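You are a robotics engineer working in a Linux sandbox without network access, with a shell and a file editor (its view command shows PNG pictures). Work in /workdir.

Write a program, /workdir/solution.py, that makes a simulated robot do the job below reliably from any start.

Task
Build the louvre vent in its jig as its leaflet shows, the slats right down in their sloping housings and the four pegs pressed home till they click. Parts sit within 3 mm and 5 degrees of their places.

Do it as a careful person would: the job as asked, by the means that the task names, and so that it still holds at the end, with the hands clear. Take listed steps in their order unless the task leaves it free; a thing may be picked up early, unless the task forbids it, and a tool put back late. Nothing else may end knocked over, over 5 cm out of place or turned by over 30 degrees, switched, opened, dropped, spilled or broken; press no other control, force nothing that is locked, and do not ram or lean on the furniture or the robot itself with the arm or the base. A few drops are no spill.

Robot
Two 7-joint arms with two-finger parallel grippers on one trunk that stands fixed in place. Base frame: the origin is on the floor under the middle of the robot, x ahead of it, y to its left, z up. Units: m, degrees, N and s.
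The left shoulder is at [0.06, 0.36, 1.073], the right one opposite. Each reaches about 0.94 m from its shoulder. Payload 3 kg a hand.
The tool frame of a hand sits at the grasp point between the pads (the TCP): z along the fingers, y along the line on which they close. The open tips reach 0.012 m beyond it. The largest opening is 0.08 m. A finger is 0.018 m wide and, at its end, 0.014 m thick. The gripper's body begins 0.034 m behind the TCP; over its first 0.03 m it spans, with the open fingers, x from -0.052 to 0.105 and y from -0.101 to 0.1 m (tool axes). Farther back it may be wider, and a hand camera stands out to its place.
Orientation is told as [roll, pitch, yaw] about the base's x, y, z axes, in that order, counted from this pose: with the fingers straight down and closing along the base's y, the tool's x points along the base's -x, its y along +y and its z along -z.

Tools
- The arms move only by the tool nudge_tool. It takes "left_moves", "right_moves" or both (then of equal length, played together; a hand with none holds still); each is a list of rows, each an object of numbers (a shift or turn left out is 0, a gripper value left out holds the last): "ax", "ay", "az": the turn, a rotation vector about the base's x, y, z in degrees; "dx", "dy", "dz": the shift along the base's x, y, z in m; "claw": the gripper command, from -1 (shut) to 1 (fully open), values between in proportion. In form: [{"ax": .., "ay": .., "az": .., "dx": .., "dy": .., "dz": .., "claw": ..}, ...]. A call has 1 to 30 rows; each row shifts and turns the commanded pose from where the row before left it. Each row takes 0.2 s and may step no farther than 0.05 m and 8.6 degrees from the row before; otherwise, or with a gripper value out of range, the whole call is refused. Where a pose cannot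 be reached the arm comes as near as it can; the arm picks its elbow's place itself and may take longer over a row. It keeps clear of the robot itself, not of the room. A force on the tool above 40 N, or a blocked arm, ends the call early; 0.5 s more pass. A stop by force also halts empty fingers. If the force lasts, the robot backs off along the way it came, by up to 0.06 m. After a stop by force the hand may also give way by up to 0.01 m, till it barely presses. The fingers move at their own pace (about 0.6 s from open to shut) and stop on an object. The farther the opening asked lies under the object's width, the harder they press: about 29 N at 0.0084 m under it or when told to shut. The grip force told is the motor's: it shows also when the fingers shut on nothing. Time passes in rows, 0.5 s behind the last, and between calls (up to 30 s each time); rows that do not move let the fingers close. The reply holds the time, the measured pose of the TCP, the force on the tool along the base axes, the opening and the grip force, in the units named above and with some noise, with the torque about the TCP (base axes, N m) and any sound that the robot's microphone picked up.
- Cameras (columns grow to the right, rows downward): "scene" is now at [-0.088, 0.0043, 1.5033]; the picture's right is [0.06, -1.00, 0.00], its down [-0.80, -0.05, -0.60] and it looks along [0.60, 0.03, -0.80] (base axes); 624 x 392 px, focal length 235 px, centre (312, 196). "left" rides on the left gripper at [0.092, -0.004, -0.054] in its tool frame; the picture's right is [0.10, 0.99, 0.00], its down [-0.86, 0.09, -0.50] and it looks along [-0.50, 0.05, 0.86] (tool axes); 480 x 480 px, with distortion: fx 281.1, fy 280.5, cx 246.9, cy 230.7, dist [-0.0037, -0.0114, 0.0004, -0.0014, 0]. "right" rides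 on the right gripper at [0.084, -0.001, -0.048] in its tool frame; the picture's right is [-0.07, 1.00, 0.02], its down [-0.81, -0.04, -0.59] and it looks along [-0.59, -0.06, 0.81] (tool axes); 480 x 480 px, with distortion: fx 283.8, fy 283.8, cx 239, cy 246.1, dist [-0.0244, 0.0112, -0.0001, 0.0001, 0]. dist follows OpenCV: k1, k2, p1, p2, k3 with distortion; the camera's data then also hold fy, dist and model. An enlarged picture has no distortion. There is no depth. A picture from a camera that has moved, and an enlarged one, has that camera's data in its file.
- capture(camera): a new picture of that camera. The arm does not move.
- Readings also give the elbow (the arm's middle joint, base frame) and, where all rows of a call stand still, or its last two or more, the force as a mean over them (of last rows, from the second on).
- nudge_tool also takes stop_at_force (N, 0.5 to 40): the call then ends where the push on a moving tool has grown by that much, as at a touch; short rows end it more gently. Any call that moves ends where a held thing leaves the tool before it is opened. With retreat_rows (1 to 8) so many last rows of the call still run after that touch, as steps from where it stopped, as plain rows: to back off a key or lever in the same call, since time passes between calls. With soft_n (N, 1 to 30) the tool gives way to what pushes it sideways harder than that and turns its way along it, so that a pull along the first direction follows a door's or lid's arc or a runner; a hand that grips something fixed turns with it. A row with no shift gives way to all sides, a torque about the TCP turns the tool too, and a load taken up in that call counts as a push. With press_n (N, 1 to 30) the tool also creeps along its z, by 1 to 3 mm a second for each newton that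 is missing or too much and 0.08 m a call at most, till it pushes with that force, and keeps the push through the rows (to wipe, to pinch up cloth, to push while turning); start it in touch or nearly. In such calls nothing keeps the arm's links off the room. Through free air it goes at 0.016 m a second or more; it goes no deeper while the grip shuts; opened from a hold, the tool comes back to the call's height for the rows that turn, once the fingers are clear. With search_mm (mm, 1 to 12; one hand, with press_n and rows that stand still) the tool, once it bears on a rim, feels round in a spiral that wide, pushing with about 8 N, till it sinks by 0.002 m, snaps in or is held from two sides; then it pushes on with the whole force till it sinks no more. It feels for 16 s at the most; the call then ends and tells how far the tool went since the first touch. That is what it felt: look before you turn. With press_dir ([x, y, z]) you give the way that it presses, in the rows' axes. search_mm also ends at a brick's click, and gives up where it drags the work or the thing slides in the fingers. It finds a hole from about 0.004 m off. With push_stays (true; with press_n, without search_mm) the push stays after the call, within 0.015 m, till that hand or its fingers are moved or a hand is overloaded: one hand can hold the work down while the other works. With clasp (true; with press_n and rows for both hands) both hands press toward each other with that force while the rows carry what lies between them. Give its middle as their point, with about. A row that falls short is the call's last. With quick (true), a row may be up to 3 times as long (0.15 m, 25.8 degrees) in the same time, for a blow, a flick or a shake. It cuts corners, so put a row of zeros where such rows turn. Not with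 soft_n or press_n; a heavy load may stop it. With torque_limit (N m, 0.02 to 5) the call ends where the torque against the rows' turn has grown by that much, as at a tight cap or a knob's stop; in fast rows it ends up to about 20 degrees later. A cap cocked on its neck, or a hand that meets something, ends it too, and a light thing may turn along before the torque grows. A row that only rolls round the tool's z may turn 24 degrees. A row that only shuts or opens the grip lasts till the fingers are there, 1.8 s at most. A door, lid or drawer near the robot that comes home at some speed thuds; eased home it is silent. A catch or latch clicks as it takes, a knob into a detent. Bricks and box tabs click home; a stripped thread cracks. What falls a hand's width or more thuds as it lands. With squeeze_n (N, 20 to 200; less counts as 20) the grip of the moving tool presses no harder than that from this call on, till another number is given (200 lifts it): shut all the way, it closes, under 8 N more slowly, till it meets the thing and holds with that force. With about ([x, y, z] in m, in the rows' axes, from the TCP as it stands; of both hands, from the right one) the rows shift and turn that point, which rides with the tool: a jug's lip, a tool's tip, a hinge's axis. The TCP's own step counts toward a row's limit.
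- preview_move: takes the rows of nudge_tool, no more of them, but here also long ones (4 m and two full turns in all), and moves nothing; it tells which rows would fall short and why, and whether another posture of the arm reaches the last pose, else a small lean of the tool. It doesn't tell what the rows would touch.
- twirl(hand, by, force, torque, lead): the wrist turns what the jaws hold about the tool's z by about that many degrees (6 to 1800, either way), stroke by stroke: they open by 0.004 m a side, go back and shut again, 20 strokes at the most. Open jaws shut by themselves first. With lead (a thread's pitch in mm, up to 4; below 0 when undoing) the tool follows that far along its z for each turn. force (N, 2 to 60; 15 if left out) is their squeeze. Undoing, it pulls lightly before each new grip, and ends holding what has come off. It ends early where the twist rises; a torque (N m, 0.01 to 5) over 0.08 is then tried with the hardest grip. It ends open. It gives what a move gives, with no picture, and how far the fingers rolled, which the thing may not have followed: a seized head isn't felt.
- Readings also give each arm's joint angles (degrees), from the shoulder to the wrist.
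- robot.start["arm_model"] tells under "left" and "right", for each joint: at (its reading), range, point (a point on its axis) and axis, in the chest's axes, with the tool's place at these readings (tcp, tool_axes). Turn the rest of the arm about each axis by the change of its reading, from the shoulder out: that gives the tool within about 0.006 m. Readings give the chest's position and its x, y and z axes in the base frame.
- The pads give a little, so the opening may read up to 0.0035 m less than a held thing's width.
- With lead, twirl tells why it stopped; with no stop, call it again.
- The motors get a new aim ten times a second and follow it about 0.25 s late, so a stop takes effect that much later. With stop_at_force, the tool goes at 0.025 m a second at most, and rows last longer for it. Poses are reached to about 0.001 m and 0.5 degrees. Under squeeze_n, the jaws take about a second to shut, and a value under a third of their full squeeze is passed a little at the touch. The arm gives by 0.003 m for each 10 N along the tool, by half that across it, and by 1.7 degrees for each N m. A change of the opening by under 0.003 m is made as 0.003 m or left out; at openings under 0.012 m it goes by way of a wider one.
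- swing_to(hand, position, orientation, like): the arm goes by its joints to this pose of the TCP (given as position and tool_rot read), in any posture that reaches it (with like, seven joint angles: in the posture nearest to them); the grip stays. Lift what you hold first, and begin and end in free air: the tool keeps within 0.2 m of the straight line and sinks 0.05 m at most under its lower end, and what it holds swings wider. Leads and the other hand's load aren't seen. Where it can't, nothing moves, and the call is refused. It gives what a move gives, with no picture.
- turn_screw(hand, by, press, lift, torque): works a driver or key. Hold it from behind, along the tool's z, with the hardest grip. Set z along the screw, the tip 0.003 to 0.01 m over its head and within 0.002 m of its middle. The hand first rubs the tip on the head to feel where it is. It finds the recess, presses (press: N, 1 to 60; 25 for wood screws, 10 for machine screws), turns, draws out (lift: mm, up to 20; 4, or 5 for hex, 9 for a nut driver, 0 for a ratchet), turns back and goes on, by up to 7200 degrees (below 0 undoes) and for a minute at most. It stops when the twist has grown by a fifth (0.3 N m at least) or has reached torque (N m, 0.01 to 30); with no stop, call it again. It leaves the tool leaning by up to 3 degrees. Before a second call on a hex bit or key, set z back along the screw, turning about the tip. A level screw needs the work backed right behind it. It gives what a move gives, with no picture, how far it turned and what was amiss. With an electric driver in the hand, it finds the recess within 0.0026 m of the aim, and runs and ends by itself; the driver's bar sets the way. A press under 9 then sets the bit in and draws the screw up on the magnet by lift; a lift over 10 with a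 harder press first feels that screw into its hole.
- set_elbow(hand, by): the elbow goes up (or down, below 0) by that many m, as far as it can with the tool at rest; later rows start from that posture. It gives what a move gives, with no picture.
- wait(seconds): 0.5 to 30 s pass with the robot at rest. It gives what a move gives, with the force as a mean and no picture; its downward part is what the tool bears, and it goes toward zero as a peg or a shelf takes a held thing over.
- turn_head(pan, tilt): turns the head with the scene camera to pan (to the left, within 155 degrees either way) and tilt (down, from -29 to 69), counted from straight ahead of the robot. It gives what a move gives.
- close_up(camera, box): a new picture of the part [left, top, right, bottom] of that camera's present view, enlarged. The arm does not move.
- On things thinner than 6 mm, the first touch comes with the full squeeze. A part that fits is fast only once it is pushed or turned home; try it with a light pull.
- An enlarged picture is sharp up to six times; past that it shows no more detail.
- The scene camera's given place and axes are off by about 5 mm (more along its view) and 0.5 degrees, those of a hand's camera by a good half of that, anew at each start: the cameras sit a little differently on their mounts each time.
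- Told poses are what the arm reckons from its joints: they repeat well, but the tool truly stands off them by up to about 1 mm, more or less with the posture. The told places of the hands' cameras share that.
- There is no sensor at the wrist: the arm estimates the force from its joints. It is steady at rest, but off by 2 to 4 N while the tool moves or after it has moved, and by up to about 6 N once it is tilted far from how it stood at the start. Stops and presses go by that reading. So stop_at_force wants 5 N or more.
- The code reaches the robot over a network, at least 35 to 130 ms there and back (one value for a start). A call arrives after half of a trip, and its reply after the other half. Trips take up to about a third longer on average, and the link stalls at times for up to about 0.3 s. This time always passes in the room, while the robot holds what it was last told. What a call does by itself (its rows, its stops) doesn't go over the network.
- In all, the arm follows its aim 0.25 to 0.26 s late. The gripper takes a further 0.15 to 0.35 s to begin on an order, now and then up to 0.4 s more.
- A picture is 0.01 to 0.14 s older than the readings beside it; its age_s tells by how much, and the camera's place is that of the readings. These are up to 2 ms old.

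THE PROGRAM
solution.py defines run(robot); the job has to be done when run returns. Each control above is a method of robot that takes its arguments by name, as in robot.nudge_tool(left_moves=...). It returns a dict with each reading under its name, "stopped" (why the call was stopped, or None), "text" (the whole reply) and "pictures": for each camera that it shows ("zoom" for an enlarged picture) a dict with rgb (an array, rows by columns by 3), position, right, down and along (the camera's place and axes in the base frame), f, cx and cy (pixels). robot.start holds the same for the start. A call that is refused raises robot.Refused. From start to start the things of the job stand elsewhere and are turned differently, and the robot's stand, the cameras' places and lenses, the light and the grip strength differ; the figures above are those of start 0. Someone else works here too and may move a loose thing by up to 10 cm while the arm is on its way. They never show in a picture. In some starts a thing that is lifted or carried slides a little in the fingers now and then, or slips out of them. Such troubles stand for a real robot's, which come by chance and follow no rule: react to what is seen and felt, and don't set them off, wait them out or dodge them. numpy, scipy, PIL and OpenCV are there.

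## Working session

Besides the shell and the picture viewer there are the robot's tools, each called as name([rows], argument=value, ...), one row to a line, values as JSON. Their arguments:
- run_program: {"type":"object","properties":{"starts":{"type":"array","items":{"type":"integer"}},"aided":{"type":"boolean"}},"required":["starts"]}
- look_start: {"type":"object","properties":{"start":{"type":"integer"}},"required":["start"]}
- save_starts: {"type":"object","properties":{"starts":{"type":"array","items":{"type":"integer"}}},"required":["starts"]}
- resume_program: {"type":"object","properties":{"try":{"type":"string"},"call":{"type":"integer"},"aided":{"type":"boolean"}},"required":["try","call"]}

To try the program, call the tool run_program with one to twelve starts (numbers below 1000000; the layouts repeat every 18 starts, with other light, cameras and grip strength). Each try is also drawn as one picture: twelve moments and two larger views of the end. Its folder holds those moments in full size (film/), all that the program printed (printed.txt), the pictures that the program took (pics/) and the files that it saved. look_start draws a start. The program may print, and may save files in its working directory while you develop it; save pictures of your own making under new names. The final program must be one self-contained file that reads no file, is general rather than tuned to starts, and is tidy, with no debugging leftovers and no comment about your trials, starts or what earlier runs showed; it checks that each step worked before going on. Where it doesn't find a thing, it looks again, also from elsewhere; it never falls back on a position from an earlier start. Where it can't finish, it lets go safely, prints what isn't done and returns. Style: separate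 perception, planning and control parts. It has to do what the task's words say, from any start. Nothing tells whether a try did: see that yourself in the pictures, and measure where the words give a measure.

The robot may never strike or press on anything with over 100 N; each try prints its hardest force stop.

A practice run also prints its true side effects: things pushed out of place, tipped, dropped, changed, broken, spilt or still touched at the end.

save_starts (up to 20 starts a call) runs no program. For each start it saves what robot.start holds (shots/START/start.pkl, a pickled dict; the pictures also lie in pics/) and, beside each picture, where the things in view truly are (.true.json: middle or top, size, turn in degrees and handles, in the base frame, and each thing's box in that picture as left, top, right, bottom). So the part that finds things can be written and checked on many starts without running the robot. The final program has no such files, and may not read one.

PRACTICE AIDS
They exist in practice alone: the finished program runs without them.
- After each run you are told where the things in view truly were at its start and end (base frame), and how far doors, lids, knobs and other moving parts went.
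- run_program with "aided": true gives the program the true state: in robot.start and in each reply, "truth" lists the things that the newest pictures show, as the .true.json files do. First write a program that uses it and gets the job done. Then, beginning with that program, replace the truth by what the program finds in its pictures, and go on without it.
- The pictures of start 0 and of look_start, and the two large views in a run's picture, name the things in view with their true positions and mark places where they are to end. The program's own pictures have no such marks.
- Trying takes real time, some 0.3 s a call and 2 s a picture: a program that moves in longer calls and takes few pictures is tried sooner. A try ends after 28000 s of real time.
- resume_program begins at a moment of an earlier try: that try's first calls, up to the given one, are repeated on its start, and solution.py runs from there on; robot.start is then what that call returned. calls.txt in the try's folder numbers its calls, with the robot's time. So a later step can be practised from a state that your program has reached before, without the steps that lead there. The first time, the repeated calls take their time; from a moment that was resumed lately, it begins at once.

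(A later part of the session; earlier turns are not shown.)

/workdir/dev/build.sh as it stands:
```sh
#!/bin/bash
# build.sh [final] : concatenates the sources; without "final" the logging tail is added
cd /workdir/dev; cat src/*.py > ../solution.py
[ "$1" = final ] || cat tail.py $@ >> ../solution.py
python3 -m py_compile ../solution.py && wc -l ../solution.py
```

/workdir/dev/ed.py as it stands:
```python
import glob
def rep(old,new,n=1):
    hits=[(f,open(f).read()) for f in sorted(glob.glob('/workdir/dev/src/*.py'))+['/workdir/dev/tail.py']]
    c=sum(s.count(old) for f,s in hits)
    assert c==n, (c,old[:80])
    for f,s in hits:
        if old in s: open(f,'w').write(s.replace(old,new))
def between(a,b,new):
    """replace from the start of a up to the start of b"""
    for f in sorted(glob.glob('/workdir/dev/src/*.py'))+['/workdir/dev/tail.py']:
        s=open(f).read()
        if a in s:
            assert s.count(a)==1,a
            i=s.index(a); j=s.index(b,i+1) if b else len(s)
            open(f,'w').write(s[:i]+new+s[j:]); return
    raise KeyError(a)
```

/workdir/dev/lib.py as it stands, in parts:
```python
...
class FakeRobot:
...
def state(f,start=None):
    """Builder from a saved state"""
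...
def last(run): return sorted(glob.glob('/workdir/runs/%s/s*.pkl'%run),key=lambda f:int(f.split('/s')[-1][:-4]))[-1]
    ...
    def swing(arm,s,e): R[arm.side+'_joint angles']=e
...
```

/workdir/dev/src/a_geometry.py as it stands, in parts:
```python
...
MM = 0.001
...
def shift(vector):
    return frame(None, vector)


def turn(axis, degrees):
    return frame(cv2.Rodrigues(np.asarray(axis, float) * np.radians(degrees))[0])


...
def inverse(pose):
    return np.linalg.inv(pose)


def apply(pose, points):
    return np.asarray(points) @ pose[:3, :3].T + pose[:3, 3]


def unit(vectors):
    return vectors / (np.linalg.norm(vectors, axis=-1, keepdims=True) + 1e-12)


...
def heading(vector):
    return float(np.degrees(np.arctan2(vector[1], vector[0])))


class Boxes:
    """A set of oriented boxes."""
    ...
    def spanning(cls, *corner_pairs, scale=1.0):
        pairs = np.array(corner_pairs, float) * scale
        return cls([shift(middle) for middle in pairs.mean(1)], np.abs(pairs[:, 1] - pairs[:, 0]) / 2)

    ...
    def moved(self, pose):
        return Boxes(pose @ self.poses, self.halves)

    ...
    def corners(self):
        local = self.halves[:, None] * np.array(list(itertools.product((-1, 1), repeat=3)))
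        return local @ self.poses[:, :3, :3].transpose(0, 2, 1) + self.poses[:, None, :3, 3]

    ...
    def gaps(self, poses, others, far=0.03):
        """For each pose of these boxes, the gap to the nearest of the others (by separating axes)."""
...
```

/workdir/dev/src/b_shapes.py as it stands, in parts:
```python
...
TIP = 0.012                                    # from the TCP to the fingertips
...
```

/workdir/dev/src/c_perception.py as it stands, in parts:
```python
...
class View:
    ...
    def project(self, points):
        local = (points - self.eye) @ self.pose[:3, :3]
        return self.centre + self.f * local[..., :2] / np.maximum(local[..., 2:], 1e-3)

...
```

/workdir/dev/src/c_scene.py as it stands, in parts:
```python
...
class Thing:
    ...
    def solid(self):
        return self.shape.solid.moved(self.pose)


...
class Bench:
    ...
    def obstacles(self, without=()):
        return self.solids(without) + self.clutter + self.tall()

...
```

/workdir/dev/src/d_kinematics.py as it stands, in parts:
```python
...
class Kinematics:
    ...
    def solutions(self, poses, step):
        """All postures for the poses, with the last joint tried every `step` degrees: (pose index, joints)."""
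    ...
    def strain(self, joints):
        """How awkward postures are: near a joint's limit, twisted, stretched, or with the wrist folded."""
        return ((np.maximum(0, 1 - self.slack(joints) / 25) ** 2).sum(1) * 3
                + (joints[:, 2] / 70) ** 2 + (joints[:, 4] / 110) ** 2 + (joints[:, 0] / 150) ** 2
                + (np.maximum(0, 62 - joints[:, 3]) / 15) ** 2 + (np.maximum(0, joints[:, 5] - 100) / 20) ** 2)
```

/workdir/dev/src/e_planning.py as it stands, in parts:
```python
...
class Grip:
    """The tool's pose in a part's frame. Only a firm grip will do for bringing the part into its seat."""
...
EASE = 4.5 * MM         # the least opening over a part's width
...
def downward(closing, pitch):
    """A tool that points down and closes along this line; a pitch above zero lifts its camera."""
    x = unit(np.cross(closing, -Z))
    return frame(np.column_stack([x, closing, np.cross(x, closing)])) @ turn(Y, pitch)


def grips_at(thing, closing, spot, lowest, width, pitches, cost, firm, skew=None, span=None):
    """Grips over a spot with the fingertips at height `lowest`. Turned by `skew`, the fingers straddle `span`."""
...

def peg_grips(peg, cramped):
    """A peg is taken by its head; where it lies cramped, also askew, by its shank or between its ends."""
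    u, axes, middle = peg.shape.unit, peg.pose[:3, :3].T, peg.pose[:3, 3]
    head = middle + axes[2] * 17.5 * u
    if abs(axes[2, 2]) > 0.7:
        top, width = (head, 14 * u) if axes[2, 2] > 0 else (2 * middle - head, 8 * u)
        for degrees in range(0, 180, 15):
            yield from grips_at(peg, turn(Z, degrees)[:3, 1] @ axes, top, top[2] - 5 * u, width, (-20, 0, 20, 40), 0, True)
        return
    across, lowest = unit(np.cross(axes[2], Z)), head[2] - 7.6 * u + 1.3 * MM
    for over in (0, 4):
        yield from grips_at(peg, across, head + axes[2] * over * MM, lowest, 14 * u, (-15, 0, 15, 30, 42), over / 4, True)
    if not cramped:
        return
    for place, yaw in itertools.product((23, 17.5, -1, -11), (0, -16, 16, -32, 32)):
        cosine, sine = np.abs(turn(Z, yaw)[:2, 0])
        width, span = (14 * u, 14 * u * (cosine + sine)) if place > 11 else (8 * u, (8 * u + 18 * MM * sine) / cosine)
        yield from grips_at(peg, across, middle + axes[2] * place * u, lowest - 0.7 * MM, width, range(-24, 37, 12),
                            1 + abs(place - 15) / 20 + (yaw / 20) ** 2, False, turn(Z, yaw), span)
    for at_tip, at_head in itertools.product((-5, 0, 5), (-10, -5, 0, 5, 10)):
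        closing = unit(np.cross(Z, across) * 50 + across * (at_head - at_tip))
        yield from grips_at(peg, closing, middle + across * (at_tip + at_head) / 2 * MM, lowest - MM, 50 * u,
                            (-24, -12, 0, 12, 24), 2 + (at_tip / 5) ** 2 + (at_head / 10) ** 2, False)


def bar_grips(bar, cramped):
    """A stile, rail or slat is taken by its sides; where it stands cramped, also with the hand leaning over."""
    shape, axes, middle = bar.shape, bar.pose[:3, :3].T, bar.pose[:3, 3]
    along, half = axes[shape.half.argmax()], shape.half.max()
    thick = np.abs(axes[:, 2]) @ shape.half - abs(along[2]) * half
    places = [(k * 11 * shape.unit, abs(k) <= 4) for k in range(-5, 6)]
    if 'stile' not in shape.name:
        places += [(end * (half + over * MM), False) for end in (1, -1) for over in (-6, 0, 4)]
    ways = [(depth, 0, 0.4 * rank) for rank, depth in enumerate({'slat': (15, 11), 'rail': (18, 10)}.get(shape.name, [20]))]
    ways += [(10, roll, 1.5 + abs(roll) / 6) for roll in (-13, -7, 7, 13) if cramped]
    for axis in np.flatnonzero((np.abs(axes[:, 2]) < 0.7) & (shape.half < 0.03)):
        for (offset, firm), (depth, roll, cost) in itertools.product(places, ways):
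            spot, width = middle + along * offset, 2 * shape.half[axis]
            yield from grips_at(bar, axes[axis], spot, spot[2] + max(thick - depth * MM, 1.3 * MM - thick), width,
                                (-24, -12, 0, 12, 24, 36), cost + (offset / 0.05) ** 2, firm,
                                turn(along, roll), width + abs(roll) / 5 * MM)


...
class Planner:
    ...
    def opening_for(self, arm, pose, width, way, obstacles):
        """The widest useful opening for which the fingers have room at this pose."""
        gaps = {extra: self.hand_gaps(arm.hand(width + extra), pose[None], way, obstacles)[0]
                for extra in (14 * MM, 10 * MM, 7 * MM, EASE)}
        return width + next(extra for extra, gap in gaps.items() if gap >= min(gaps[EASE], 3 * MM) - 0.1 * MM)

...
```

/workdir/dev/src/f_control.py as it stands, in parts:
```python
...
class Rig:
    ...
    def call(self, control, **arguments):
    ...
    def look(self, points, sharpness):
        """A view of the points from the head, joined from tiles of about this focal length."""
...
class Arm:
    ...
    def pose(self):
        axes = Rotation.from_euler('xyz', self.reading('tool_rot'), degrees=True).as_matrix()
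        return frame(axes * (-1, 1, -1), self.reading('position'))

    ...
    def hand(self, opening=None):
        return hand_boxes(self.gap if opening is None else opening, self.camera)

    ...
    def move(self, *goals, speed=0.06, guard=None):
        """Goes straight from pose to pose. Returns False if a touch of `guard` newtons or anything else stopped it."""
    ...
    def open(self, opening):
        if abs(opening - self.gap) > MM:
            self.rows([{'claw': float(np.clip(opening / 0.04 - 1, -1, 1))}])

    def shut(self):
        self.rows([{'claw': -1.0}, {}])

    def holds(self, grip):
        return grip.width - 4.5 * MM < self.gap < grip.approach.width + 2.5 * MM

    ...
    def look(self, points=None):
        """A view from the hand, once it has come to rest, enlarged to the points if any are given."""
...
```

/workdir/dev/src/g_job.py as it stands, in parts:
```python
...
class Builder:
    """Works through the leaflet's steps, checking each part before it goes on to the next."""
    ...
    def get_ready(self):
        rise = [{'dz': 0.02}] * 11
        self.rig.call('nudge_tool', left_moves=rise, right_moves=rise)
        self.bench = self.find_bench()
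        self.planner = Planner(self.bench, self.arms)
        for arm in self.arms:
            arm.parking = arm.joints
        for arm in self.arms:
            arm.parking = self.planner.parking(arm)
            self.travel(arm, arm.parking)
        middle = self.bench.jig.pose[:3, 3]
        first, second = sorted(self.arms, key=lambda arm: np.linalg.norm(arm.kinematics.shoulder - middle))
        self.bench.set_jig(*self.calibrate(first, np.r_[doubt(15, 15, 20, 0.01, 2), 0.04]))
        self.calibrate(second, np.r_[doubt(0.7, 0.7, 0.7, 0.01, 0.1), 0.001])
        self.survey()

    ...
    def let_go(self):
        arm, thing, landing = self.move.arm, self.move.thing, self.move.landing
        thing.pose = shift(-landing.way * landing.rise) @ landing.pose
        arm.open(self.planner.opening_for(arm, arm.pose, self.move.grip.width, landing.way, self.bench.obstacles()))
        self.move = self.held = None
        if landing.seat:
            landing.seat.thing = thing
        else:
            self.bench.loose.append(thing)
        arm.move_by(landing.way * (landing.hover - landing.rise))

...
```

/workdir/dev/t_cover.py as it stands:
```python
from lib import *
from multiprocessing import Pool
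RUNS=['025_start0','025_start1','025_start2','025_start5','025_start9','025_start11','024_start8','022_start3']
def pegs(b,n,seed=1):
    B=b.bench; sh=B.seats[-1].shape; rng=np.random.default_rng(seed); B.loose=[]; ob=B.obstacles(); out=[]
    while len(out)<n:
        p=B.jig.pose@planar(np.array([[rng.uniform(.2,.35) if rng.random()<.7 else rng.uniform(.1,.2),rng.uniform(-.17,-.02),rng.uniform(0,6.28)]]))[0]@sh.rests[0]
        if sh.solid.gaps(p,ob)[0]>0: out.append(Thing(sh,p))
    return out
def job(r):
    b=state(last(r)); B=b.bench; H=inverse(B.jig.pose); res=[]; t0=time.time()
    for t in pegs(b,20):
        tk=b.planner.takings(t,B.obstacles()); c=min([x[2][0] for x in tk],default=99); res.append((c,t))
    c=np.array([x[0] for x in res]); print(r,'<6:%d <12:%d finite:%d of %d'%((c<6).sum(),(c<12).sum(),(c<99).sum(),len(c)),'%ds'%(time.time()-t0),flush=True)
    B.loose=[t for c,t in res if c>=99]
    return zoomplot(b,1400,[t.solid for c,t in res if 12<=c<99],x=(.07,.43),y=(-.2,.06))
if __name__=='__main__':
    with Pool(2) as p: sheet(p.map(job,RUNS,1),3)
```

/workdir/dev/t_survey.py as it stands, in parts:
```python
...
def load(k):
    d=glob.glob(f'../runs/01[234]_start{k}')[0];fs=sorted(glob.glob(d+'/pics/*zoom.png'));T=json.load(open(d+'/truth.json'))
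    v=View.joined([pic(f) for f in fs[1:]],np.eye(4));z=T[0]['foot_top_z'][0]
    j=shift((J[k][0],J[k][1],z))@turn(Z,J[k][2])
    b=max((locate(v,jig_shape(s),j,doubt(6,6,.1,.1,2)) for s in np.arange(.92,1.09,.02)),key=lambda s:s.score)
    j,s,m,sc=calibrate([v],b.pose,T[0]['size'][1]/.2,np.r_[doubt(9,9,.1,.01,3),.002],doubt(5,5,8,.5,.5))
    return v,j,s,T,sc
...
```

View /workdir/pics/a.png

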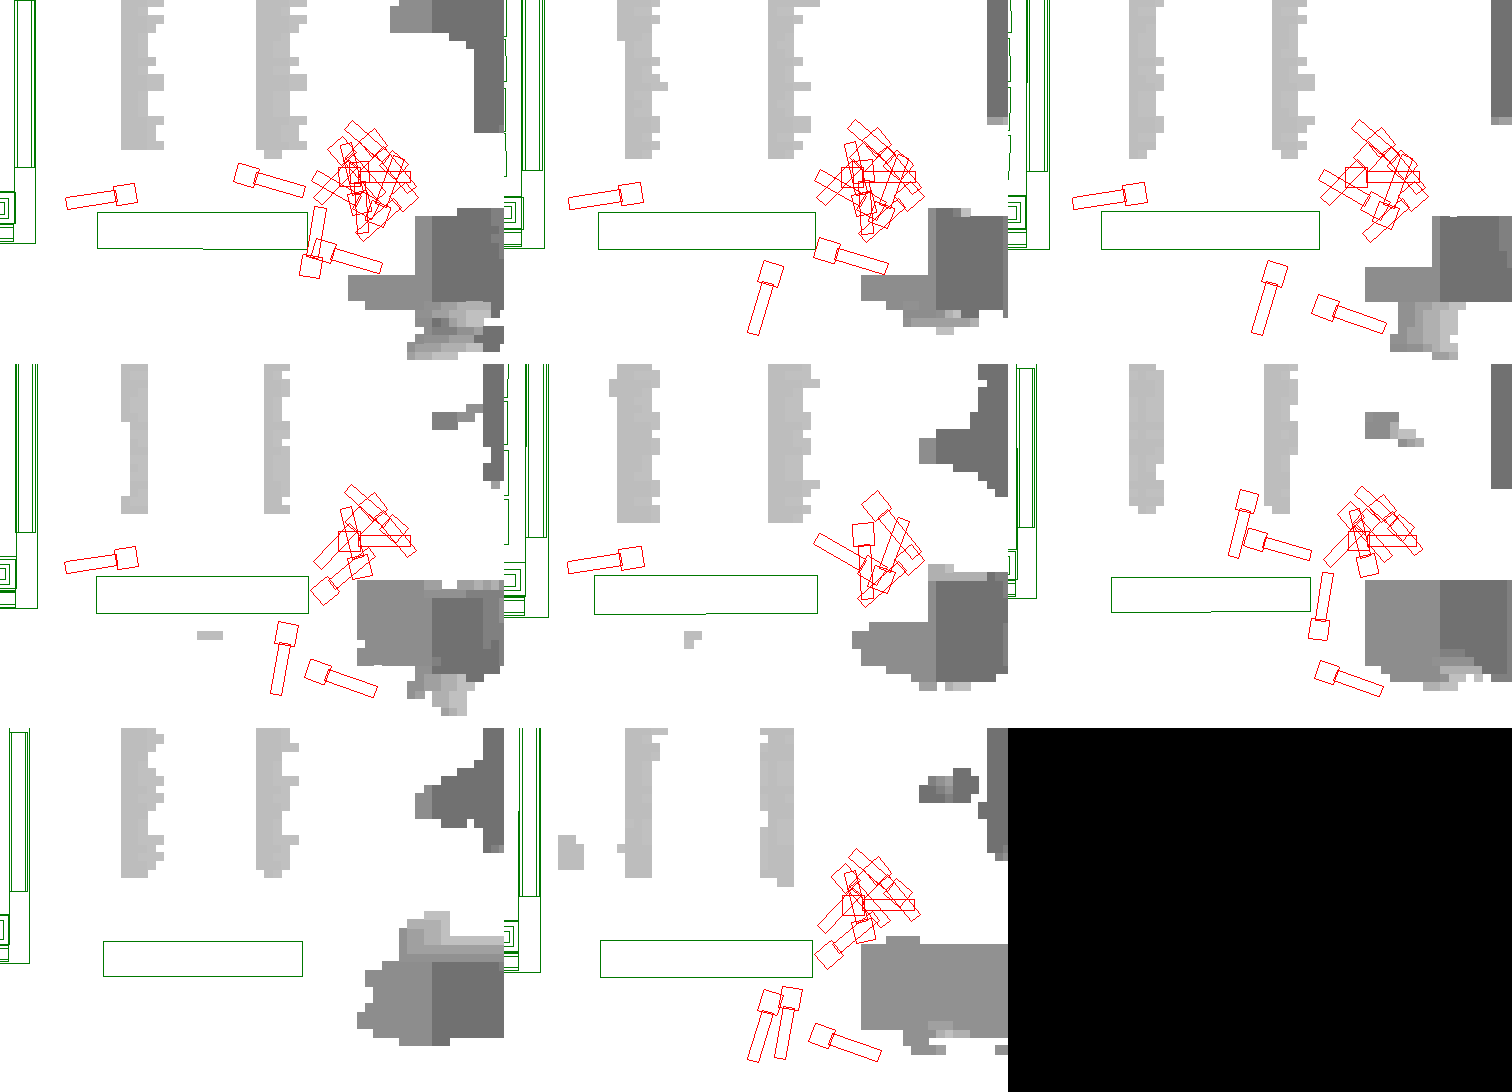

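```bash
cd /workdir && cat dev/src/d_kinematics.py | sed -n '5,75p'; cat > /tmp/t.py <<'EOF'
b=state(last('025_start0'));B=b.bench;print(B.jig.pose[:3,3],b.arms[0].kinematics.limits.T)
for x,y in ((.28,-.06),(.32,-.06),(.35,-.06),(.3,-.15)):
  p=apply(B.jig.pose,(x,y,.012))
  for a in b.arms:
    out=unit((p-a.kinematics.shoulder)*(1,1,0)); row=[]
    for lean in (0,10,20,30,40,50):
        best=[]
        for cam in (0,90,180,270):
            T=shift(p)@turn(np.cross(Z,out),-lean)@downward(turn(Z,heading(out)+90+cam)[:3,0],0)
            i,j=a.kinematics.solutions(T[None],1.5)
            best.append('%d'%min(99,a.kinematics.strain(j).min()) if len(j) else '-')
        row.append('/'.join(best))
    print(x,y,a.side,'%.2f'%np.linalg.norm((p-a.kinematics.shoulder)[:2]),row)
EOF
dev/R < /tmp/t.py
```

```text
class Kinematics:
    """One arm, whose joints turn about z, y, z, y, z, y, z when it is stretched upward."""

    def __init__(self, model, chest):
        carried, points, axes = chest, [], []
        for point, axis, reading in zip(np.array(model['point']), model['axis'], model['at']):
            points.append(apply(carried, point))
            axes.append(carried[:3, :3] @ axis)
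            carried = carried @ shift(point) @ turn(unit(np.array(axis)), -reading) @ shift(-point)
        tool = carried @ frame(np.transpose(model['tool_axes']), model['tcp'])
        self.signs = np.sign(np.sum(axes, axis=1))
        self.limits = np.array(model['range'])
        self.shoulder = points[1]
        self.upper, self.fore, self.hand = points[3] - points[1], points[5] - points[3], tool[:3, 3] - points[5]
        self.tool_axes = Rotation.from_matrix(tool[:3, :3]).as_matrix()

    def forward(self, joints):
        """Tool poses, and spheres (centres, radii) that cover the links, for rows of joint angles."""
        a = np.radians(np.reshape(joints, (-1, 7)) * self.signs).T
        upper = about_z(a[0]) @ about_y(a[1]) @ about_z(a[2])
        bent = upper @ about_y(a[3])
        fore = bent @ about_z(a[4])
        head = fore @ about_y(a[5])
        elbow = self.shoulder + upper @ self.upper
        wrist = elbow + bent @ self.fore
        poses = np.tile(np.eye(4), (len(elbow), 1, 1))
        poses[:, :3, :3] = head @ about_z(a[6]) @ self.tool_axes
        poses[:, :3, 3] = wrist + head @ self.hand
        spheres = [(self.shoulder + upper @ (0, 0, 0.22), 0.065), (wrist + fore @ (0, 0, -0.30), 0.065),
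                   (wrist + fore @ (0, 0, -0.22), 0.065), (wrist, 0.06),
                   (wrist + head @ (self.hand[0], 0, -0.03), 0.055), (wrist + head @ (self.hand[0], 0, 0.05), 0.055)]
        spheres += [(elbow + upper @ (0, side * 0.055, 0), 0.064) for side in (-1, 1)]
        spheres += [((centre + spheres[1][0]) / 2, 0.064) for centre, _ in spheres[-2:]]
        spheres += [(wrist + fore @ (0, -np.sign(self.shoulder[1]) * inward, back), radius)
                    for inward, back, radius in ((0.075, 0, 0.055), (0.07, -0.08, 0.05), (0.05, -0.16, 0.05))]
        return poses, np.stack([s[0] for s in spheres], 1), np.array([s[1] for s in spheres])

    def solutions(self, poses, step):
        """All postures for the poses, with the last joint tried every `step` degrees: (pose index, joints)."""
        last = np.radians(np.arange(self.limits[6, 0] + 8, self.limits[6, 1] - 8, step) * self.signs[6])
        head = (poses[:, :3, :3] @ self.tool_axes.T)[:, None] @ about_z(-last)
        span = poses[:, None, :3, 3] - head @ self.hand - self.shoulder
        lengths = np.linalg.norm([self.upper, self.fore], axis=1)
        cosine = (dot(span, span) - lengths @ lengths) / (2 * lengths.prod())
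        bend = (np.arctan2(self.upper[0], self.upper[2]) - np.arctan2(self.fore[0], self.fore[2])
                + np.arccos(np.clip(cosine, -1, 1)))
        in_fore = about_y(-bend) @ self.upper + self.fore
        in_head = (head * span[..., None]).sum(-2)
        square = in_fore[..., 0] ** 2 - in_head[..., 1] ** 2
        index, tried = np.nonzero((np.abs(cosine) < 1) & (square > 0))
        head, bend, in_fore, in_head, square = (v[index, tried] for v in (head, bend, in_fore, in_head, square))
        found = []
        for across in (np.sqrt(square), -np.sqrt(square)):
            pitch = np.arctan2(across, in_fore[:, 2]) - np.arctan2(in_head[:, 0], in_head[:, 2])
            roll = np.arctan2(0, in_fore[:, 0]) - np.arctan2(in_head[:, 1], across)
            m = head @ about_y(-pitch) @ about_z(-roll) @ about_y(-bend)
            for s in (1, -1):
                found.append(np.stack([np.arctan2(s * m[:, 1, 2], s * m[:, 0, 2]),
                                       s * np.arccos(np.clip(m[:, 2, 2], -1, 1)),
                                       np.arctan2(s * m[:, 2, 1], -s * m[:, 2, 0]), bend, roll, pitch, last[tried]], 1))
        middle = self.limits.mean(1)
        joints = (np.degrees(np.concatenate(found)) * self.signs - middle + 180) % 360 - 180 + middle
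        inside = self.slack(joints).min(1) > 6
        return np.tile(index, 4)[inside], joints[inside]

    def slack(self, joints):
        return np.minimum(joints - self.limits[:, 0], self.limits[:, 1] - joints)

    def strain(self, joints):
        """How awkward postures are: near a joint's limit, twisted, stretched, or with the wrist folded."""
[0.564 0.091 0.718] [[-164.  -99. -164.    6. -164.  -33. -209.]
 [ 164.   99.  164.  174.  164.  179.  119.]]
0.28 -0.06 left 0.85 ['-/-/-/-', '-/-/-/-', '3/3/3/3', '0/0/0/0', '0/0/0/0', '0/0/0/0']
0.28 -0.06 right 0.89 ['-/-/-/-', '-/-/-/-', '-/-/-/-', '-/-/-/-', '-/-/-/-', '-/-/-/-']
0.32 -0.06 left 0.88 ['-/-/-/-', '-/-/-/-', '-/-/-/-', '-/-/-/-', '-/-/-/-', '-/-/-/-']
0.32 -0.06 right 0.92 ['-/-/-/-', '-/-/-/-', '-/-/-/-', '-/-/-/-', '-/-/-/-', '-/-/-/-']
0.35 -0.06 left 0.91 ['-/-/-/-', '-/-/-/-', '-/-/-/-', '-/-/-/-', '-/-/-/-', '-/-/-/-']
0.35 -0.06 right 0.95 ['-/-/-/-', '-/-/-/-', '-/-/-/-', '-/-/-/-', '-/-/-/-', '-/-/-/-']
0.3 -0.15 left 0.91 ['-/-/-/-', '-/-/-/-', '-/-/-/-', '-/-/-/-', '-/-/-/-', '-/-/-/-']
0.3 -0.15 right 0.87 ['-/-/-/-', '-/-/-/-', '-/-/-/-', '-/-/-/-', '3/3/3/3', '3/3/3/3']
```

```bash
cd /workdir && cat > /tmp/t.py <<'EOF'
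b=state(last('025_start0'));k=b.arms[0].kinematics;print(np.linalg.norm([k.upper,k.fore,k.hand],axis=1),k.hand,k.shoulder)
R={}
for d in glob.glob('/workdir/shots/*'):
    s=int(d.split('/')[-1]); P=[x for x in json.load(open(d+'/pics/000_scene.true.json'))['things'] if 'oak peg' in x['name']]
    R[s]=sorted((round(1000*min(np.linalg.norm(np.array(x['centre'])-(.06,y,1.073)) for y in (.36,-.36))),int(x['yaw'])) for x in P)[-2:]
for L in range(18): print(L,{s:r for s,r in sorted(R.items()) if s%18==L})
EOF
dev/R < /tmp/t.py
```

```text
[0.327 0.393 0.225] [-0.088 -0.     0.207] [0.06  0.36  1.073]
0 {0: [(896, -110), (896, 103)], 18: [(896, -110), (896, 103)], 36: [(896, -110), (896, 103)], 54: [(896, -110), (896, 103)], 72: [(896, -110), (896, 103)], 90: [(896, -110), (896, 103)]}
1 {1: [(911, 31), (914, 125)], 19: [(911, 31), (914, 125)], 37: [(911, 31), (914, 125)]}
2 {2: [(894, -137), (924, -125)], 20: [(894, -137), (924, -125)]}
3 {3: [(901, 153), (911, -99)], 21: [(901, 153), (911, -99)]}
4 {4: [(817, 127), (898, -141)]}
5 {5: [(917, 166), (921, 4)]}
6 {6: [(874, 32), (922, -148)]}
7 {7: [(878, -91), (945, -54)]}
8 {8: [(784, -117), (880, -100)], 26: [(784, -117), (880, -100)], 44: [(784, -117), (880, -100)], 62: [(784, -117), (880, -100)]}
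9 {9: [(842, -70), (890, -73)]}
10 {10: [(720, -167), (786, -150)], 2008: [(720, -167), (786, -150)]}
11 {11: [(913, -102), (935, 89)]}
12 {12: [(915, 3), (934, -34)]}
13 {13: [(895, 14), (922, 14)], 1003: [(895, 14), (922, 14)]}
14 {14: [(874, 167), (929, -161)], 50000: [(874, 167), (929, -161)]}
15 {15: [(844, -149), (914, 28)]}
16 {16: [(841, -96), (841, 9)]}
17 {17: [(871, -102), (873, -128)], 77777: [(871, -102), (873, -128)]}
```

```bash
cd /workdir/dev && python3 - <<'EOF'
from ed import *
between("def peg_grips(peg, cramped):","def bar_grips(",'''def pinch(peg, tool, spot):
    """The grip of fingers that come down to the bench astride a lying peg, turned like `tool`; None if they'd miss.

    As they shut they turn the peg square to them, unless they have it between its ends.
    """
    u, axis, middle = peg.shape.unit, peg.pose[:3, 2], peg.pose[:3, 3]
    surface, spine = apply(peg.pose, peg.shape.points), middle + np.outer(np.arange(-24, 25, 2) * u, axis)
    corner, span = np.array([-9 * MM * np.clip(tool[2, 0] * 2, -1, 1), 0, TIP]), 14 * u
    pose = shift(spot) @ tool @ shift(-corner)
    for _ in range(2):
        under = np.abs(tool[2, :3]) @ (9 * MM, (span + EASE) / 2 + 14 * MM, TIP)
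        pose[2, 3] = middle[2] - 5.9 * u + 0.6 * MM + under
        x, y, z = apply(inverse(pose), surface).T
        between = y[(np.abs(x) < 10.5 * MM) & (z < TIP + MM)]
        if not len(between):
            return None
        pose, span = pose @ shift(Y * (between.min() + between.max()) / 2), np.ptp(between)
    x, _, z = apply(inverse(pose), spine).T
    gripped = np.flatnonzero((np.abs(x) < 8 * MM) & (z < TIP - MM))
    if len(gripped) < 3:
        return None
    skew = np.degrees(np.arcsin(np.clip(axis @ tool[:3, 1], -1, 1)))
    approach = Grip(inverse(peg.pose) @ pose, np.ceil(span / (2 * MM)) * 2 * MM)
    if len(gripped) == len(spine):
        return Grip(approach.pose, 50 * u, 1 + ((90 - abs(skew)) / 10) ** 2, False, approach)
    if abs(skew) > 62 or (abs(skew) > 35 and gripped[0] == 0):
        return None
    pivot = spine[gripped].mean(0)
    square = shift(pivot) @ turn(unit(np.cross(axis, tool[:3, 1])), skew) @ shift(-pivot) @ pose
    width = (14 if gripped[-1] > 17 else 8) * u
    return Grip(inverse(peg.pose) @ square, width, (skew / 28) ** 2 + 6 / len(gripped), False, approach)


def peg_grips(peg, cramped):
    """A peg is taken by its head; where it lies cramped or far out, with any pinch that gets it."""
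    u, axes, middle = peg.shape.unit, peg.pose[:3, :3].T, peg.pose[:3, 3]
    head = middle + axes[2] * 17.5 * u
    if abs(axes[2, 2]) > 0.7:
        top, width = (head, 14 * u) if axes[2, 2] > 0 else (2 * middle - head, 8 * u)
        for degrees in range(0, 180, 15):
            yield from grips_at(peg, turn(Z, degrees)[:3, 1] @ axes, top, top[2] - 5 * u, width, (-20, 0, 20, 40), 0, True)
        return
    across, lowest = unit(np.cross(axes[2], Z)), head[2] - 7.6 * u + 1.3 * MM
    for over in (0, 4):
        yield from grips_at(peg, across, head + axes[2] * over * MM, lowest, 14 * u, (-15, 0, 15, 30, 42), over / 4, True)
    for yaw, pitch, roll in itertools.product(range(0, 360, 15) if cramped else (), (-16, 0, 12, 20, 28, 38), (-6, 0, 6)):
        tool = turn(Z, yaw) @ turn(np.cross(across, Z), roll) @ downward(across, pitch)
        spots = [axes[2] * place * u for place in (22, 16, 6, -4, -12, -18)]
        if yaw % 180 in (75, 90, 105):
            spots = [across * aside * MM for aside in (-6, -3, 0, 3, 6)]
        for grip in filter(None, (pinch(peg, tool, middle + spot) for spot in spots)):
            grip.cost += (pitch / 45) ** 2 + abs(roll) / 10
            yield grip


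''')
rep("""        return grip.width - 4.5 * MM < self.gap < grip.approach.width + 2.5 * MM""","""        return (grip.width - 4.5 * MM if grip.firm else 3 * MM) < self.gap < grip.approach.width + 2.5 * MM""")
rep("""        arm.open(self.planner.opening_for(arm, arm.pose, self.move.grip.width, landing.way, self.bench.obstacles()))
""","""        width = max(self.move.grip.width, arm.gap + MM)
        arm.open(self.planner.opening_for(arm, arm.pose, width, landing.way, self.bench.obstacles()))
""")
s=open('t_cover.py').read()
s=s.replace("if sh.solid.gaps(p,ob)[0]>0:","if sh.solid.gaps(p,ob)[0]>0 and min(np.linalg.norm(p[:3,3]-a.kinematics.shoulder) for a in b.arms)<.94:").replace("pegs(b,20)","pegs(b,20,int(r.split('start')[1]))")
open('t_cover.py','w').write(s)
EOF
OMP_NUM_THREADS=1 OPENBLAS_NUM_THREADS=1 python3 t_cover.py
```

```text
025_start0 <6:16 <12:20 finite:20 of 20 18s
025_start1 <6:11 <12:16 finite:16 of 20 26s
025_start2 <6:16 <12:18 finite:18 of 20 24s
025_start5 <6:15 <12:16 finite:17 of 20 22s
025_start9 <6:15 <12:19 finite:19 of 20 20s
025_start11 <6:17 <12:19 finite:19 of 20 17s
024_start8 <6:20 <12:20 finite:20 of 20 14s
022_start3 <6:13 <12:16 finite:16 of 20 20s
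```

View /workdir/pics/a.png

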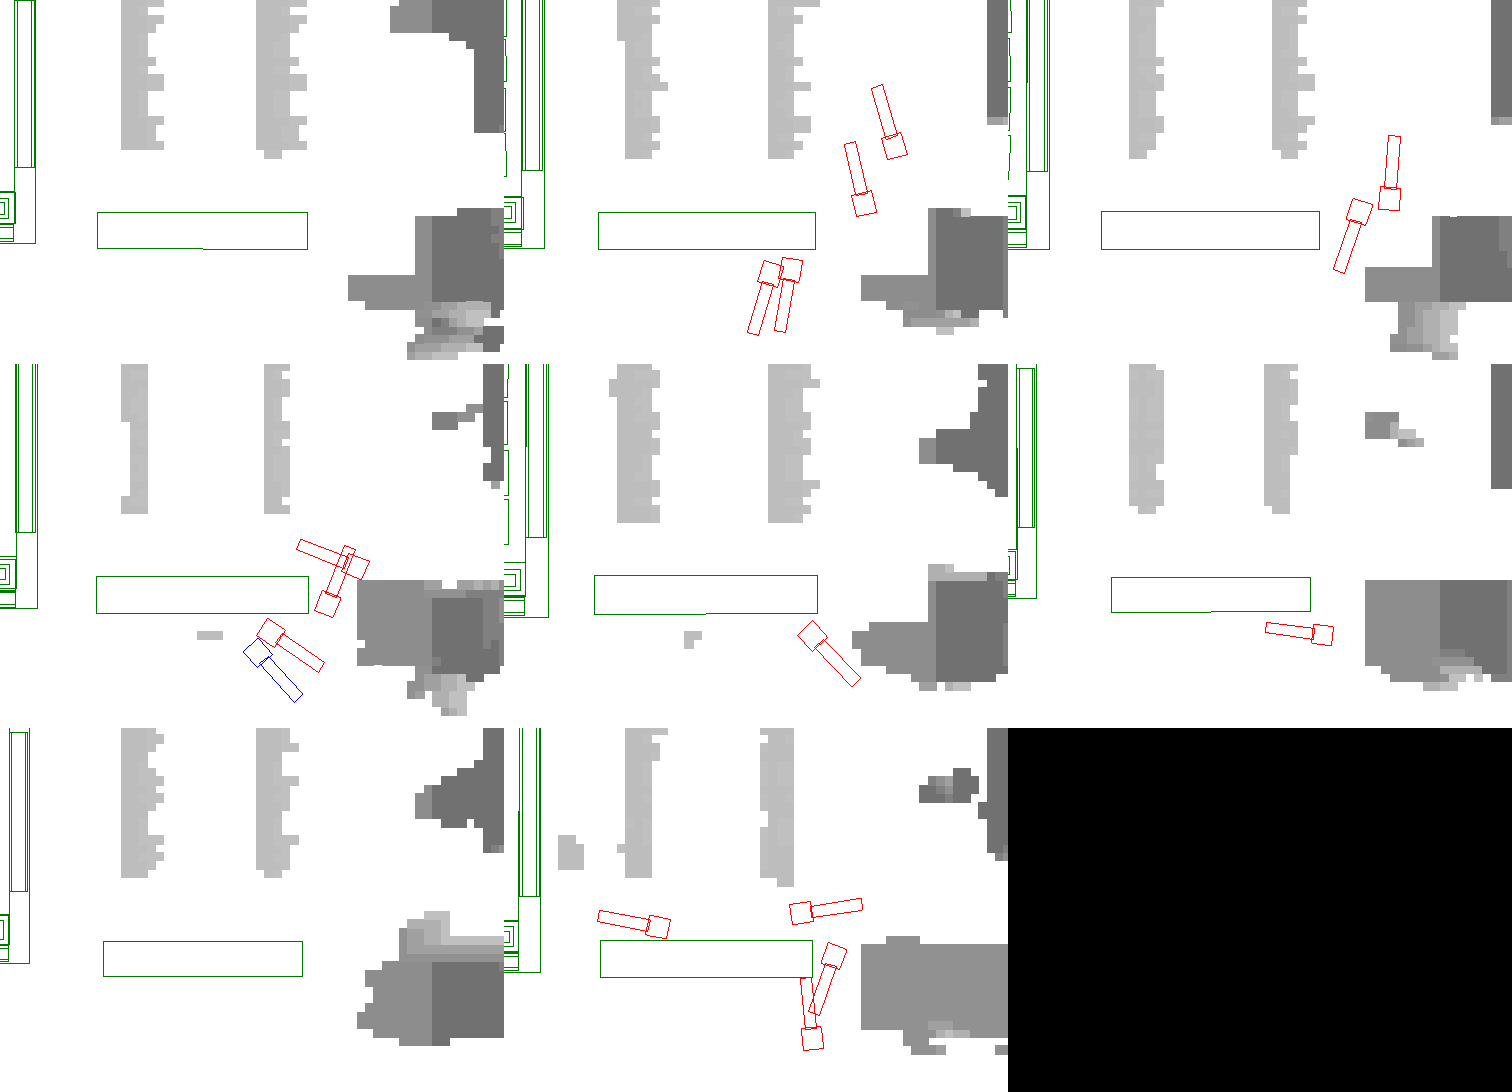

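```bash
cd /workdir/dev && cat > m4.py <<'EOF'


def run(robot):
    b = Builder(robot); L, R = b.arms
    rise = [{'dz': 0.02}] * 5
    b.rig.call('nudge_tool', left_moves=rise, right_moves=rise)
    R.move(shift((0.45, -0.2, 1.05)) @ downward(Y, 0), speed=.15)
    R.shut()
    for k, (tgt, yaw) in enumerate((((0.45, -0.2, 1.09), 0), ((0.45, -0.2, 1.09), 90))):
        if yaw: R.move(shift((0.45, -0.2, 1.05)) @ turn(Z, yaw) @ downward(Y, 0))
        if not k:
            tool = turn(Z, -90) @ downward(Y, 50)
            goal = shift(np.array((0.45, 0.16, 1.09)) - (tool @ L.camera)[:3, 3]) @ tool
            i, j = L.kinematics.solutions(goal[None], 2); j = j[(L.kinematics.strain(j) + np.abs(j - L.joints).max(1) / 100).argmin()]
            L.swing(L.joints, j)
        v = L.look(Boxes.spanning(((-.11, -.03, -.11), (.11, .03, .02))).moved(shift((0.45, -0.2, 1.05)) @ downward(Y, 0)).corners())
        im = cv2.resize(np.clip(v.image, 0, 255).astype(np.uint8)[..., ::-1], None, fx=1.6, fy=1.6)
        for c in R.hand().moved(R.pose).corners():
            cv2.polylines(im, [cv2.convexHull((v.project(c) * 1.6).astype(np.int32))], True, (255, 0, 255))
        cv2.imwrite('hand%d.png' % k, im)
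EOF
./build.sh m4.py
```

```text
2215 ../solution.py
```

run_program(starts=[3], aided=true)

```text
start 3: the program ran to its end; ended at 16 s after 9 calls; force stops 0; side effects: none; picture: runs/026_start3/film.png
truly, at the start (base frame, m): left stile middle [0.485, 0.095, 0.733], turned -71.0 degrees; lapped rail middle [0.45, 0.202, 0.733], turned -102.0 degrees; right stile middle [0.311, 0.325, 0.733], turned 10.0 degrees; lapped rail middle [0.65, 0.154, 0.734], turned -122.0 degrees; cedar slat middle [0.812, 0.319, 0.737], turned 11.0 degrees; cedar slat middle [0.803, 0.377, 0.737], turned 13.0 degrees; cedar slat middle [0.795, 0.403, 0.737], turned 11.0 degrees; cedar slat middle [0.79, 0.428, 0.737], turned 12.0 degrees; oak peg middle [0.776, 0.194, 0.719], turned -71.0 degrees; oak peg middle [0.723, 0.285, 0.719], turned 5.0 degrees; oak peg middle [0.881, 0.186, 0.719], turned -99.0 degrees; oak peg middle [0.887, 0.307, 0.719], turned 153.0 degrees; louvre vent leaflet middle [0.551, 0.525, 0.836], turned 11.0 degrees
truly, at the end (base frame, m): left stile middle [0.485, 0.095, 0.733], turned -71.0 degrees; lapped rail middle [0.45, 0.202, 0.733], turned -102.0 degrees; right stile middle [0.311, 0.325, 0.733], turned 10.0 degrees; lapped rail middle [0.65, 0.154, 0.734], turned -122.0 degrees; cedar slat middle [0.812, 0.319, 0.737], turned 11.0 degrees; cedar slat middle [0.803, 0.377, 0.737], turned 13.0 degrees; cedar slat middle [0.795, 0.403, 0.737], turned 11.0 degrees; cedar slat middle [0.79, 0.428, 0.737], turned 12.0 degrees; oak peg middle [0.776, 0.194, 0.719], turned -71.0 degrees; oak peg middle [0.723, 0.285, 0.719], turned 5.0 degrees; oak peg middle [0.881, 0.186, 0.719], turned -99.0 degrees; oak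 peg middle [0.887, 0.307, 0.719], turned 153.0 degrees; louvre vent leaflet middle [0.551, 0.525, 0.836], turned 11.0 degrees
```

```bash
cd /workdir && echo "sheet([cv2.imread('/workdir/runs/026_start3/hand%d.png'%k)[100:680] for k in (0,1)],2)" | dev/R
```

```text
(no output)
```

View /workdir/pics/a.png

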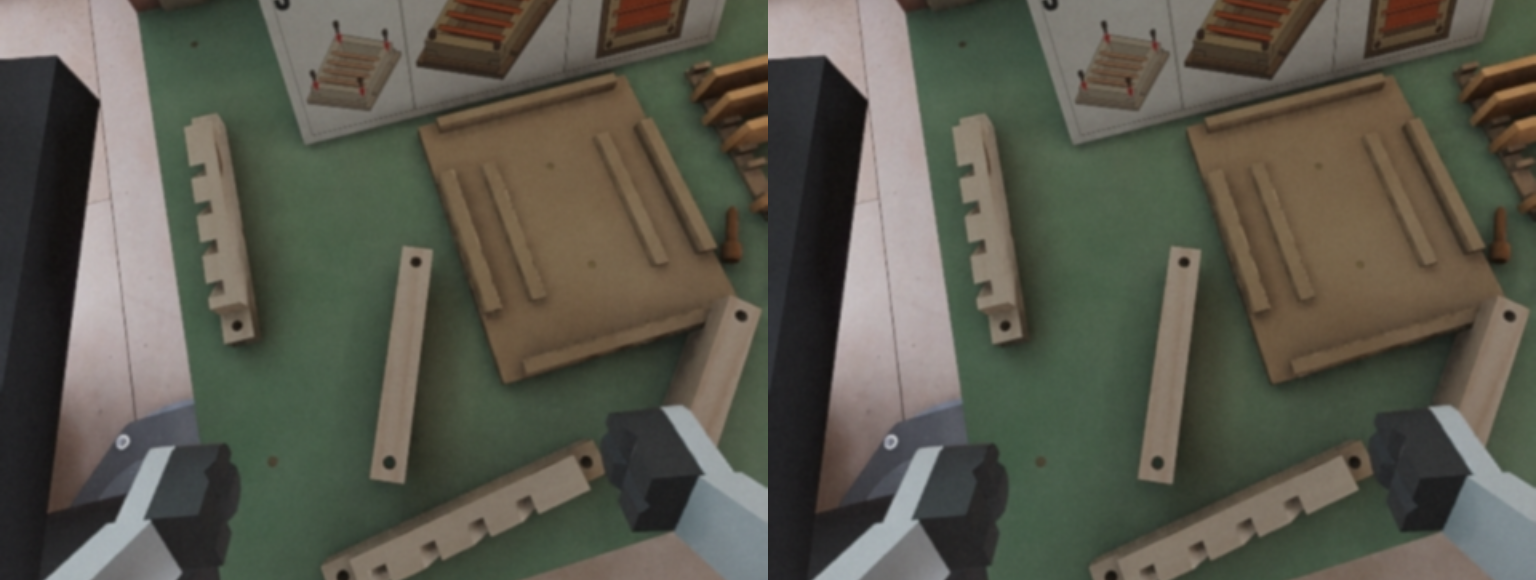

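```bash
cd /workdir/dev && cat > m4.py <<'EOF'


def run(robot):
    b = Builder(robot); L, R = b.arms
    rise = [{'dz': 0.02}] * 5
    b.rig.call('nudge_tool', left_moves=rise, right_moves=rise)
    eye = np.array(robot.start['pictures']['scene']['position'])
    for k, A in enumerate((R, L)):
        p = np.array((0.42, (-.22, .16)[k], 1.12)); A.shut(); best = []
        for s in (1, -1):
            i, j = A.kinematics.solutions((shift(p) @ downward(unit(eye - p) * s, 0))[None], 2); best += list(j)
        j = np.array(best); A.swing(A.joints, j[(A.kinematics.strain(j) + np.abs(j - A.joints).max(1) / 100).argmin()])
        v = b.rig.look(A.hand().corners(), 1400)
        im = np.clip(v.image, 0, 255).astype(np.uint8)[..., ::-1].copy()
        for c in A.hand().moved(A.pose).corners():
            cv2.polylines(im, [cv2.convexHull((v.project(c)).astype(np.int32))], True, (255, 0, 255))
        v = b.rig.look(A.hand().moved(A.pose).corners(), 1400)
        im = np.clip(v.image, 0, 255).astype(np.uint8)[..., ::-1].copy()
        for c in A.hand().moved(A.pose).corners():
            cv2.polylines(im, [cv2.convexHull((v.project(c)).astype(np.int32))], True, (255, 0, 255))
        x, y = v.project(A.pose[:3, 3]).astype(int)
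        cv2.imwrite('hand%d.png' % k, cv2.resize(im[max(y - 300, 0):y + 50, max(x - 250, 0):x + 250], None, fx=1.5, fy=1.5))
EOF
./build.sh m4.py
```

```text
2217 ../solution.py
```

run_program(starts=[3], aided=true)

```text
start 3: the program ran to its end; ended at 12 s after 11 calls; force stops 0; side effects: none; picture: runs/027_start3/film.png
truly, at the start (base frame, m): left stile middle [0.485, 0.095, 0.733], turned -71.0 degrees; lapped rail middle [0.45, 0.202, 0.733], turned -102.0 degrees; right stile middle [0.311, 0.325, 0.733], turned 10.0 degrees; lapped rail middle [0.65, 0.154, 0.734], turned -122.0 degrees; cedar slat middle [0.812, 0.319, 0.737], turned 11.0 degrees; cedar slat middle [0.803, 0.377, 0.737], turned 13.0 degrees; cedar slat middle [0.795, 0.403, 0.737], turned 11.0 degrees; cedar slat middle [0.79, 0.428, 0.737], turned 12.0 degrees; oak peg middle [0.776, 0.194, 0.719], turned -71.0 degrees; oak peg middle [0.723, 0.285, 0.719], turned 5.0 degrees; oak peg middle [0.881, 0.186, 0.719], turned -99.0 degrees; oak peg middle [0.887, 0.307, 0.719], turned 153.0 degrees; louvre vent leaflet middle [0.551, 0.525, 0.836], turned 11.0 degrees
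truly, at the end (base frame, m): left stile middle [0.485, 0.095, 0.733], turned -71.0 degrees; lapped rail middle [0.45, 0.202, 0.733], turned -102.0 degrees; right stile middle [0.311, 0.325, 0.733], turned 10.0 degrees; lapped rail middle [0.65, 0.154, 0.734], turned -122.0 degrees; cedar slat middle [0.812, 0.319, 0.737], turned 11.0 degrees; cedar slat middle [0.803, 0.377, 0.737], turned 13.0 degrees; cedar slat middle [0.795, 0.403, 0.737], turned 11.0 degrees; cedar slat middle [0.79, 0.428, 0.737], turned 12.0 degrees; oak peg middle [0.776, 0.194, 0.719], turned -71.0 degrees; oak peg middle [0.723, 0.285, 0.719], turned 5.0 degrees; oak peg middle [0.881, 0.186, 0.719], turned -99.0 degrees; oak peg middle [0.887, 0.307, 0.719], turned 153.0 degrees
```

```bash
cd /workdir && echo "sheet([cv2.imread('/workdir/runs/027_start3/hand%d.png'%k) for k in (0,1)],2)" | dev/R
```

```text
(no output)
```

View /workdir/pics/a.png

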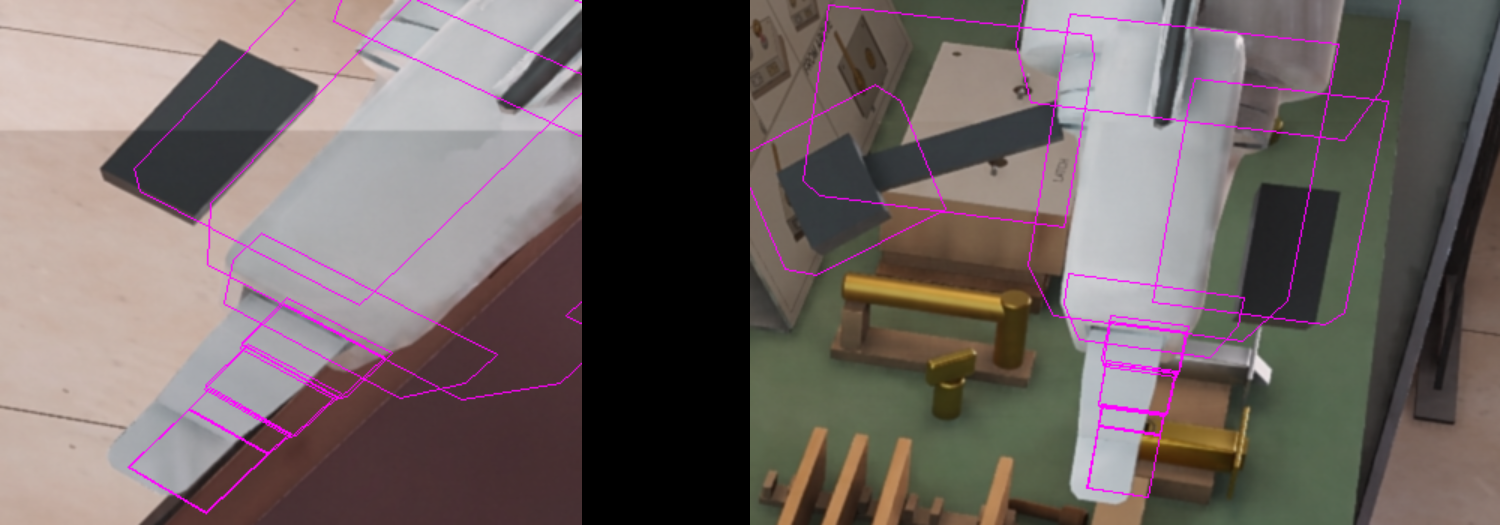

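```bash
cd /workdir/dev && python3 - <<'EOF'
s=open('m4.py').read()
s=s.replace("for s in (1, -1):","for s in (1,):").replace("downward(unit(eye - p) * s, 0)","turn(Z,180) @ downward(unit(np.cross(eye - p, Z)), 30)")
open('m4.py','w').write(s)
EOF
./build.sh m4.py
```

```text
2217 ../solution.py
```

run_program(starts=[3], aided=true)

```text
start 3: the program ran to its end; ended at 14 s after 13 calls; force stops 0; side effects: none; picture: runs/028_start3/film.png
truly, at the start (base frame, m): left stile middle [0.485, 0.095, 0.733], turned -71.0 degrees; lapped rail middle [0.45, 0.202, 0.733], turned -102.0 degrees; right stile middle [0.311, 0.325, 0.733], turned 10.0 degrees; lapped rail middle [0.65, 0.154, 0.734], turned -122.0 degrees; cedar slat middle [0.812, 0.319, 0.737], turned 11.0 degrees; cedar slat middle [0.803, 0.377, 0.737], turned 13.0 degrees; cedar slat middle [0.795, 0.403, 0.737], turned 11.0 degrees; cedar slat middle [0.79, 0.428, 0.737], turned 12.0 degrees; oak peg middle [0.776, 0.194, 0.719], turned -71.0 degrees; oak peg middle [0.723, 0.285, 0.719], turned 5.0 degrees; oak peg middle [0.881, 0.186, 0.719], turned -99.0 degrees; oak peg middle [0.887, 0.307, 0.719], turned 153.0 degrees; louvre vent leaflet middle [0.551, 0.525, 0.836], turned 11.0 degrees
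truly, at the end (base frame, m): left stile middle [0.485, 0.095, 0.733], turned -71.0 degrees; lapped rail middle [0.45, 0.202, 0.733], turned -102.0 degrees; right stile middle [0.311, 0.325, 0.733], turned 10.0 degrees; lapped rail middle [0.65, 0.154, 0.734], turned -122.0 degrees; cedar slat middle [0.812, 0.319, 0.737], turned 11.0 degrees; cedar slat middle [0.803, 0.377, 0.737], turned 13.0 degrees; cedar slat middle [0.795, 0.403, 0.737], turned 11.0 degrees; cedar slat middle [0.79, 0.428, 0.737], turned 12.0 degrees; oak peg middle [0.776, 0.194, 0.719], turned -71.0 degrees; oak peg middle [0.723, 0.285, 0.719], turned 5.0 degrees; oak peg middle [0.881, 0.186, 0.719], turned -99.0 degrees; oak peg middle [0.887, 0.307, 0.719], turned 153.0 degrees
```

```bash
cd /workdir && echo "sheet([cv2.imread('/workdir/runs/028_start3/hand%d.png'%k) for k in (0,1)],2,h=400)" | dev/R
```

```text
(no output)
```

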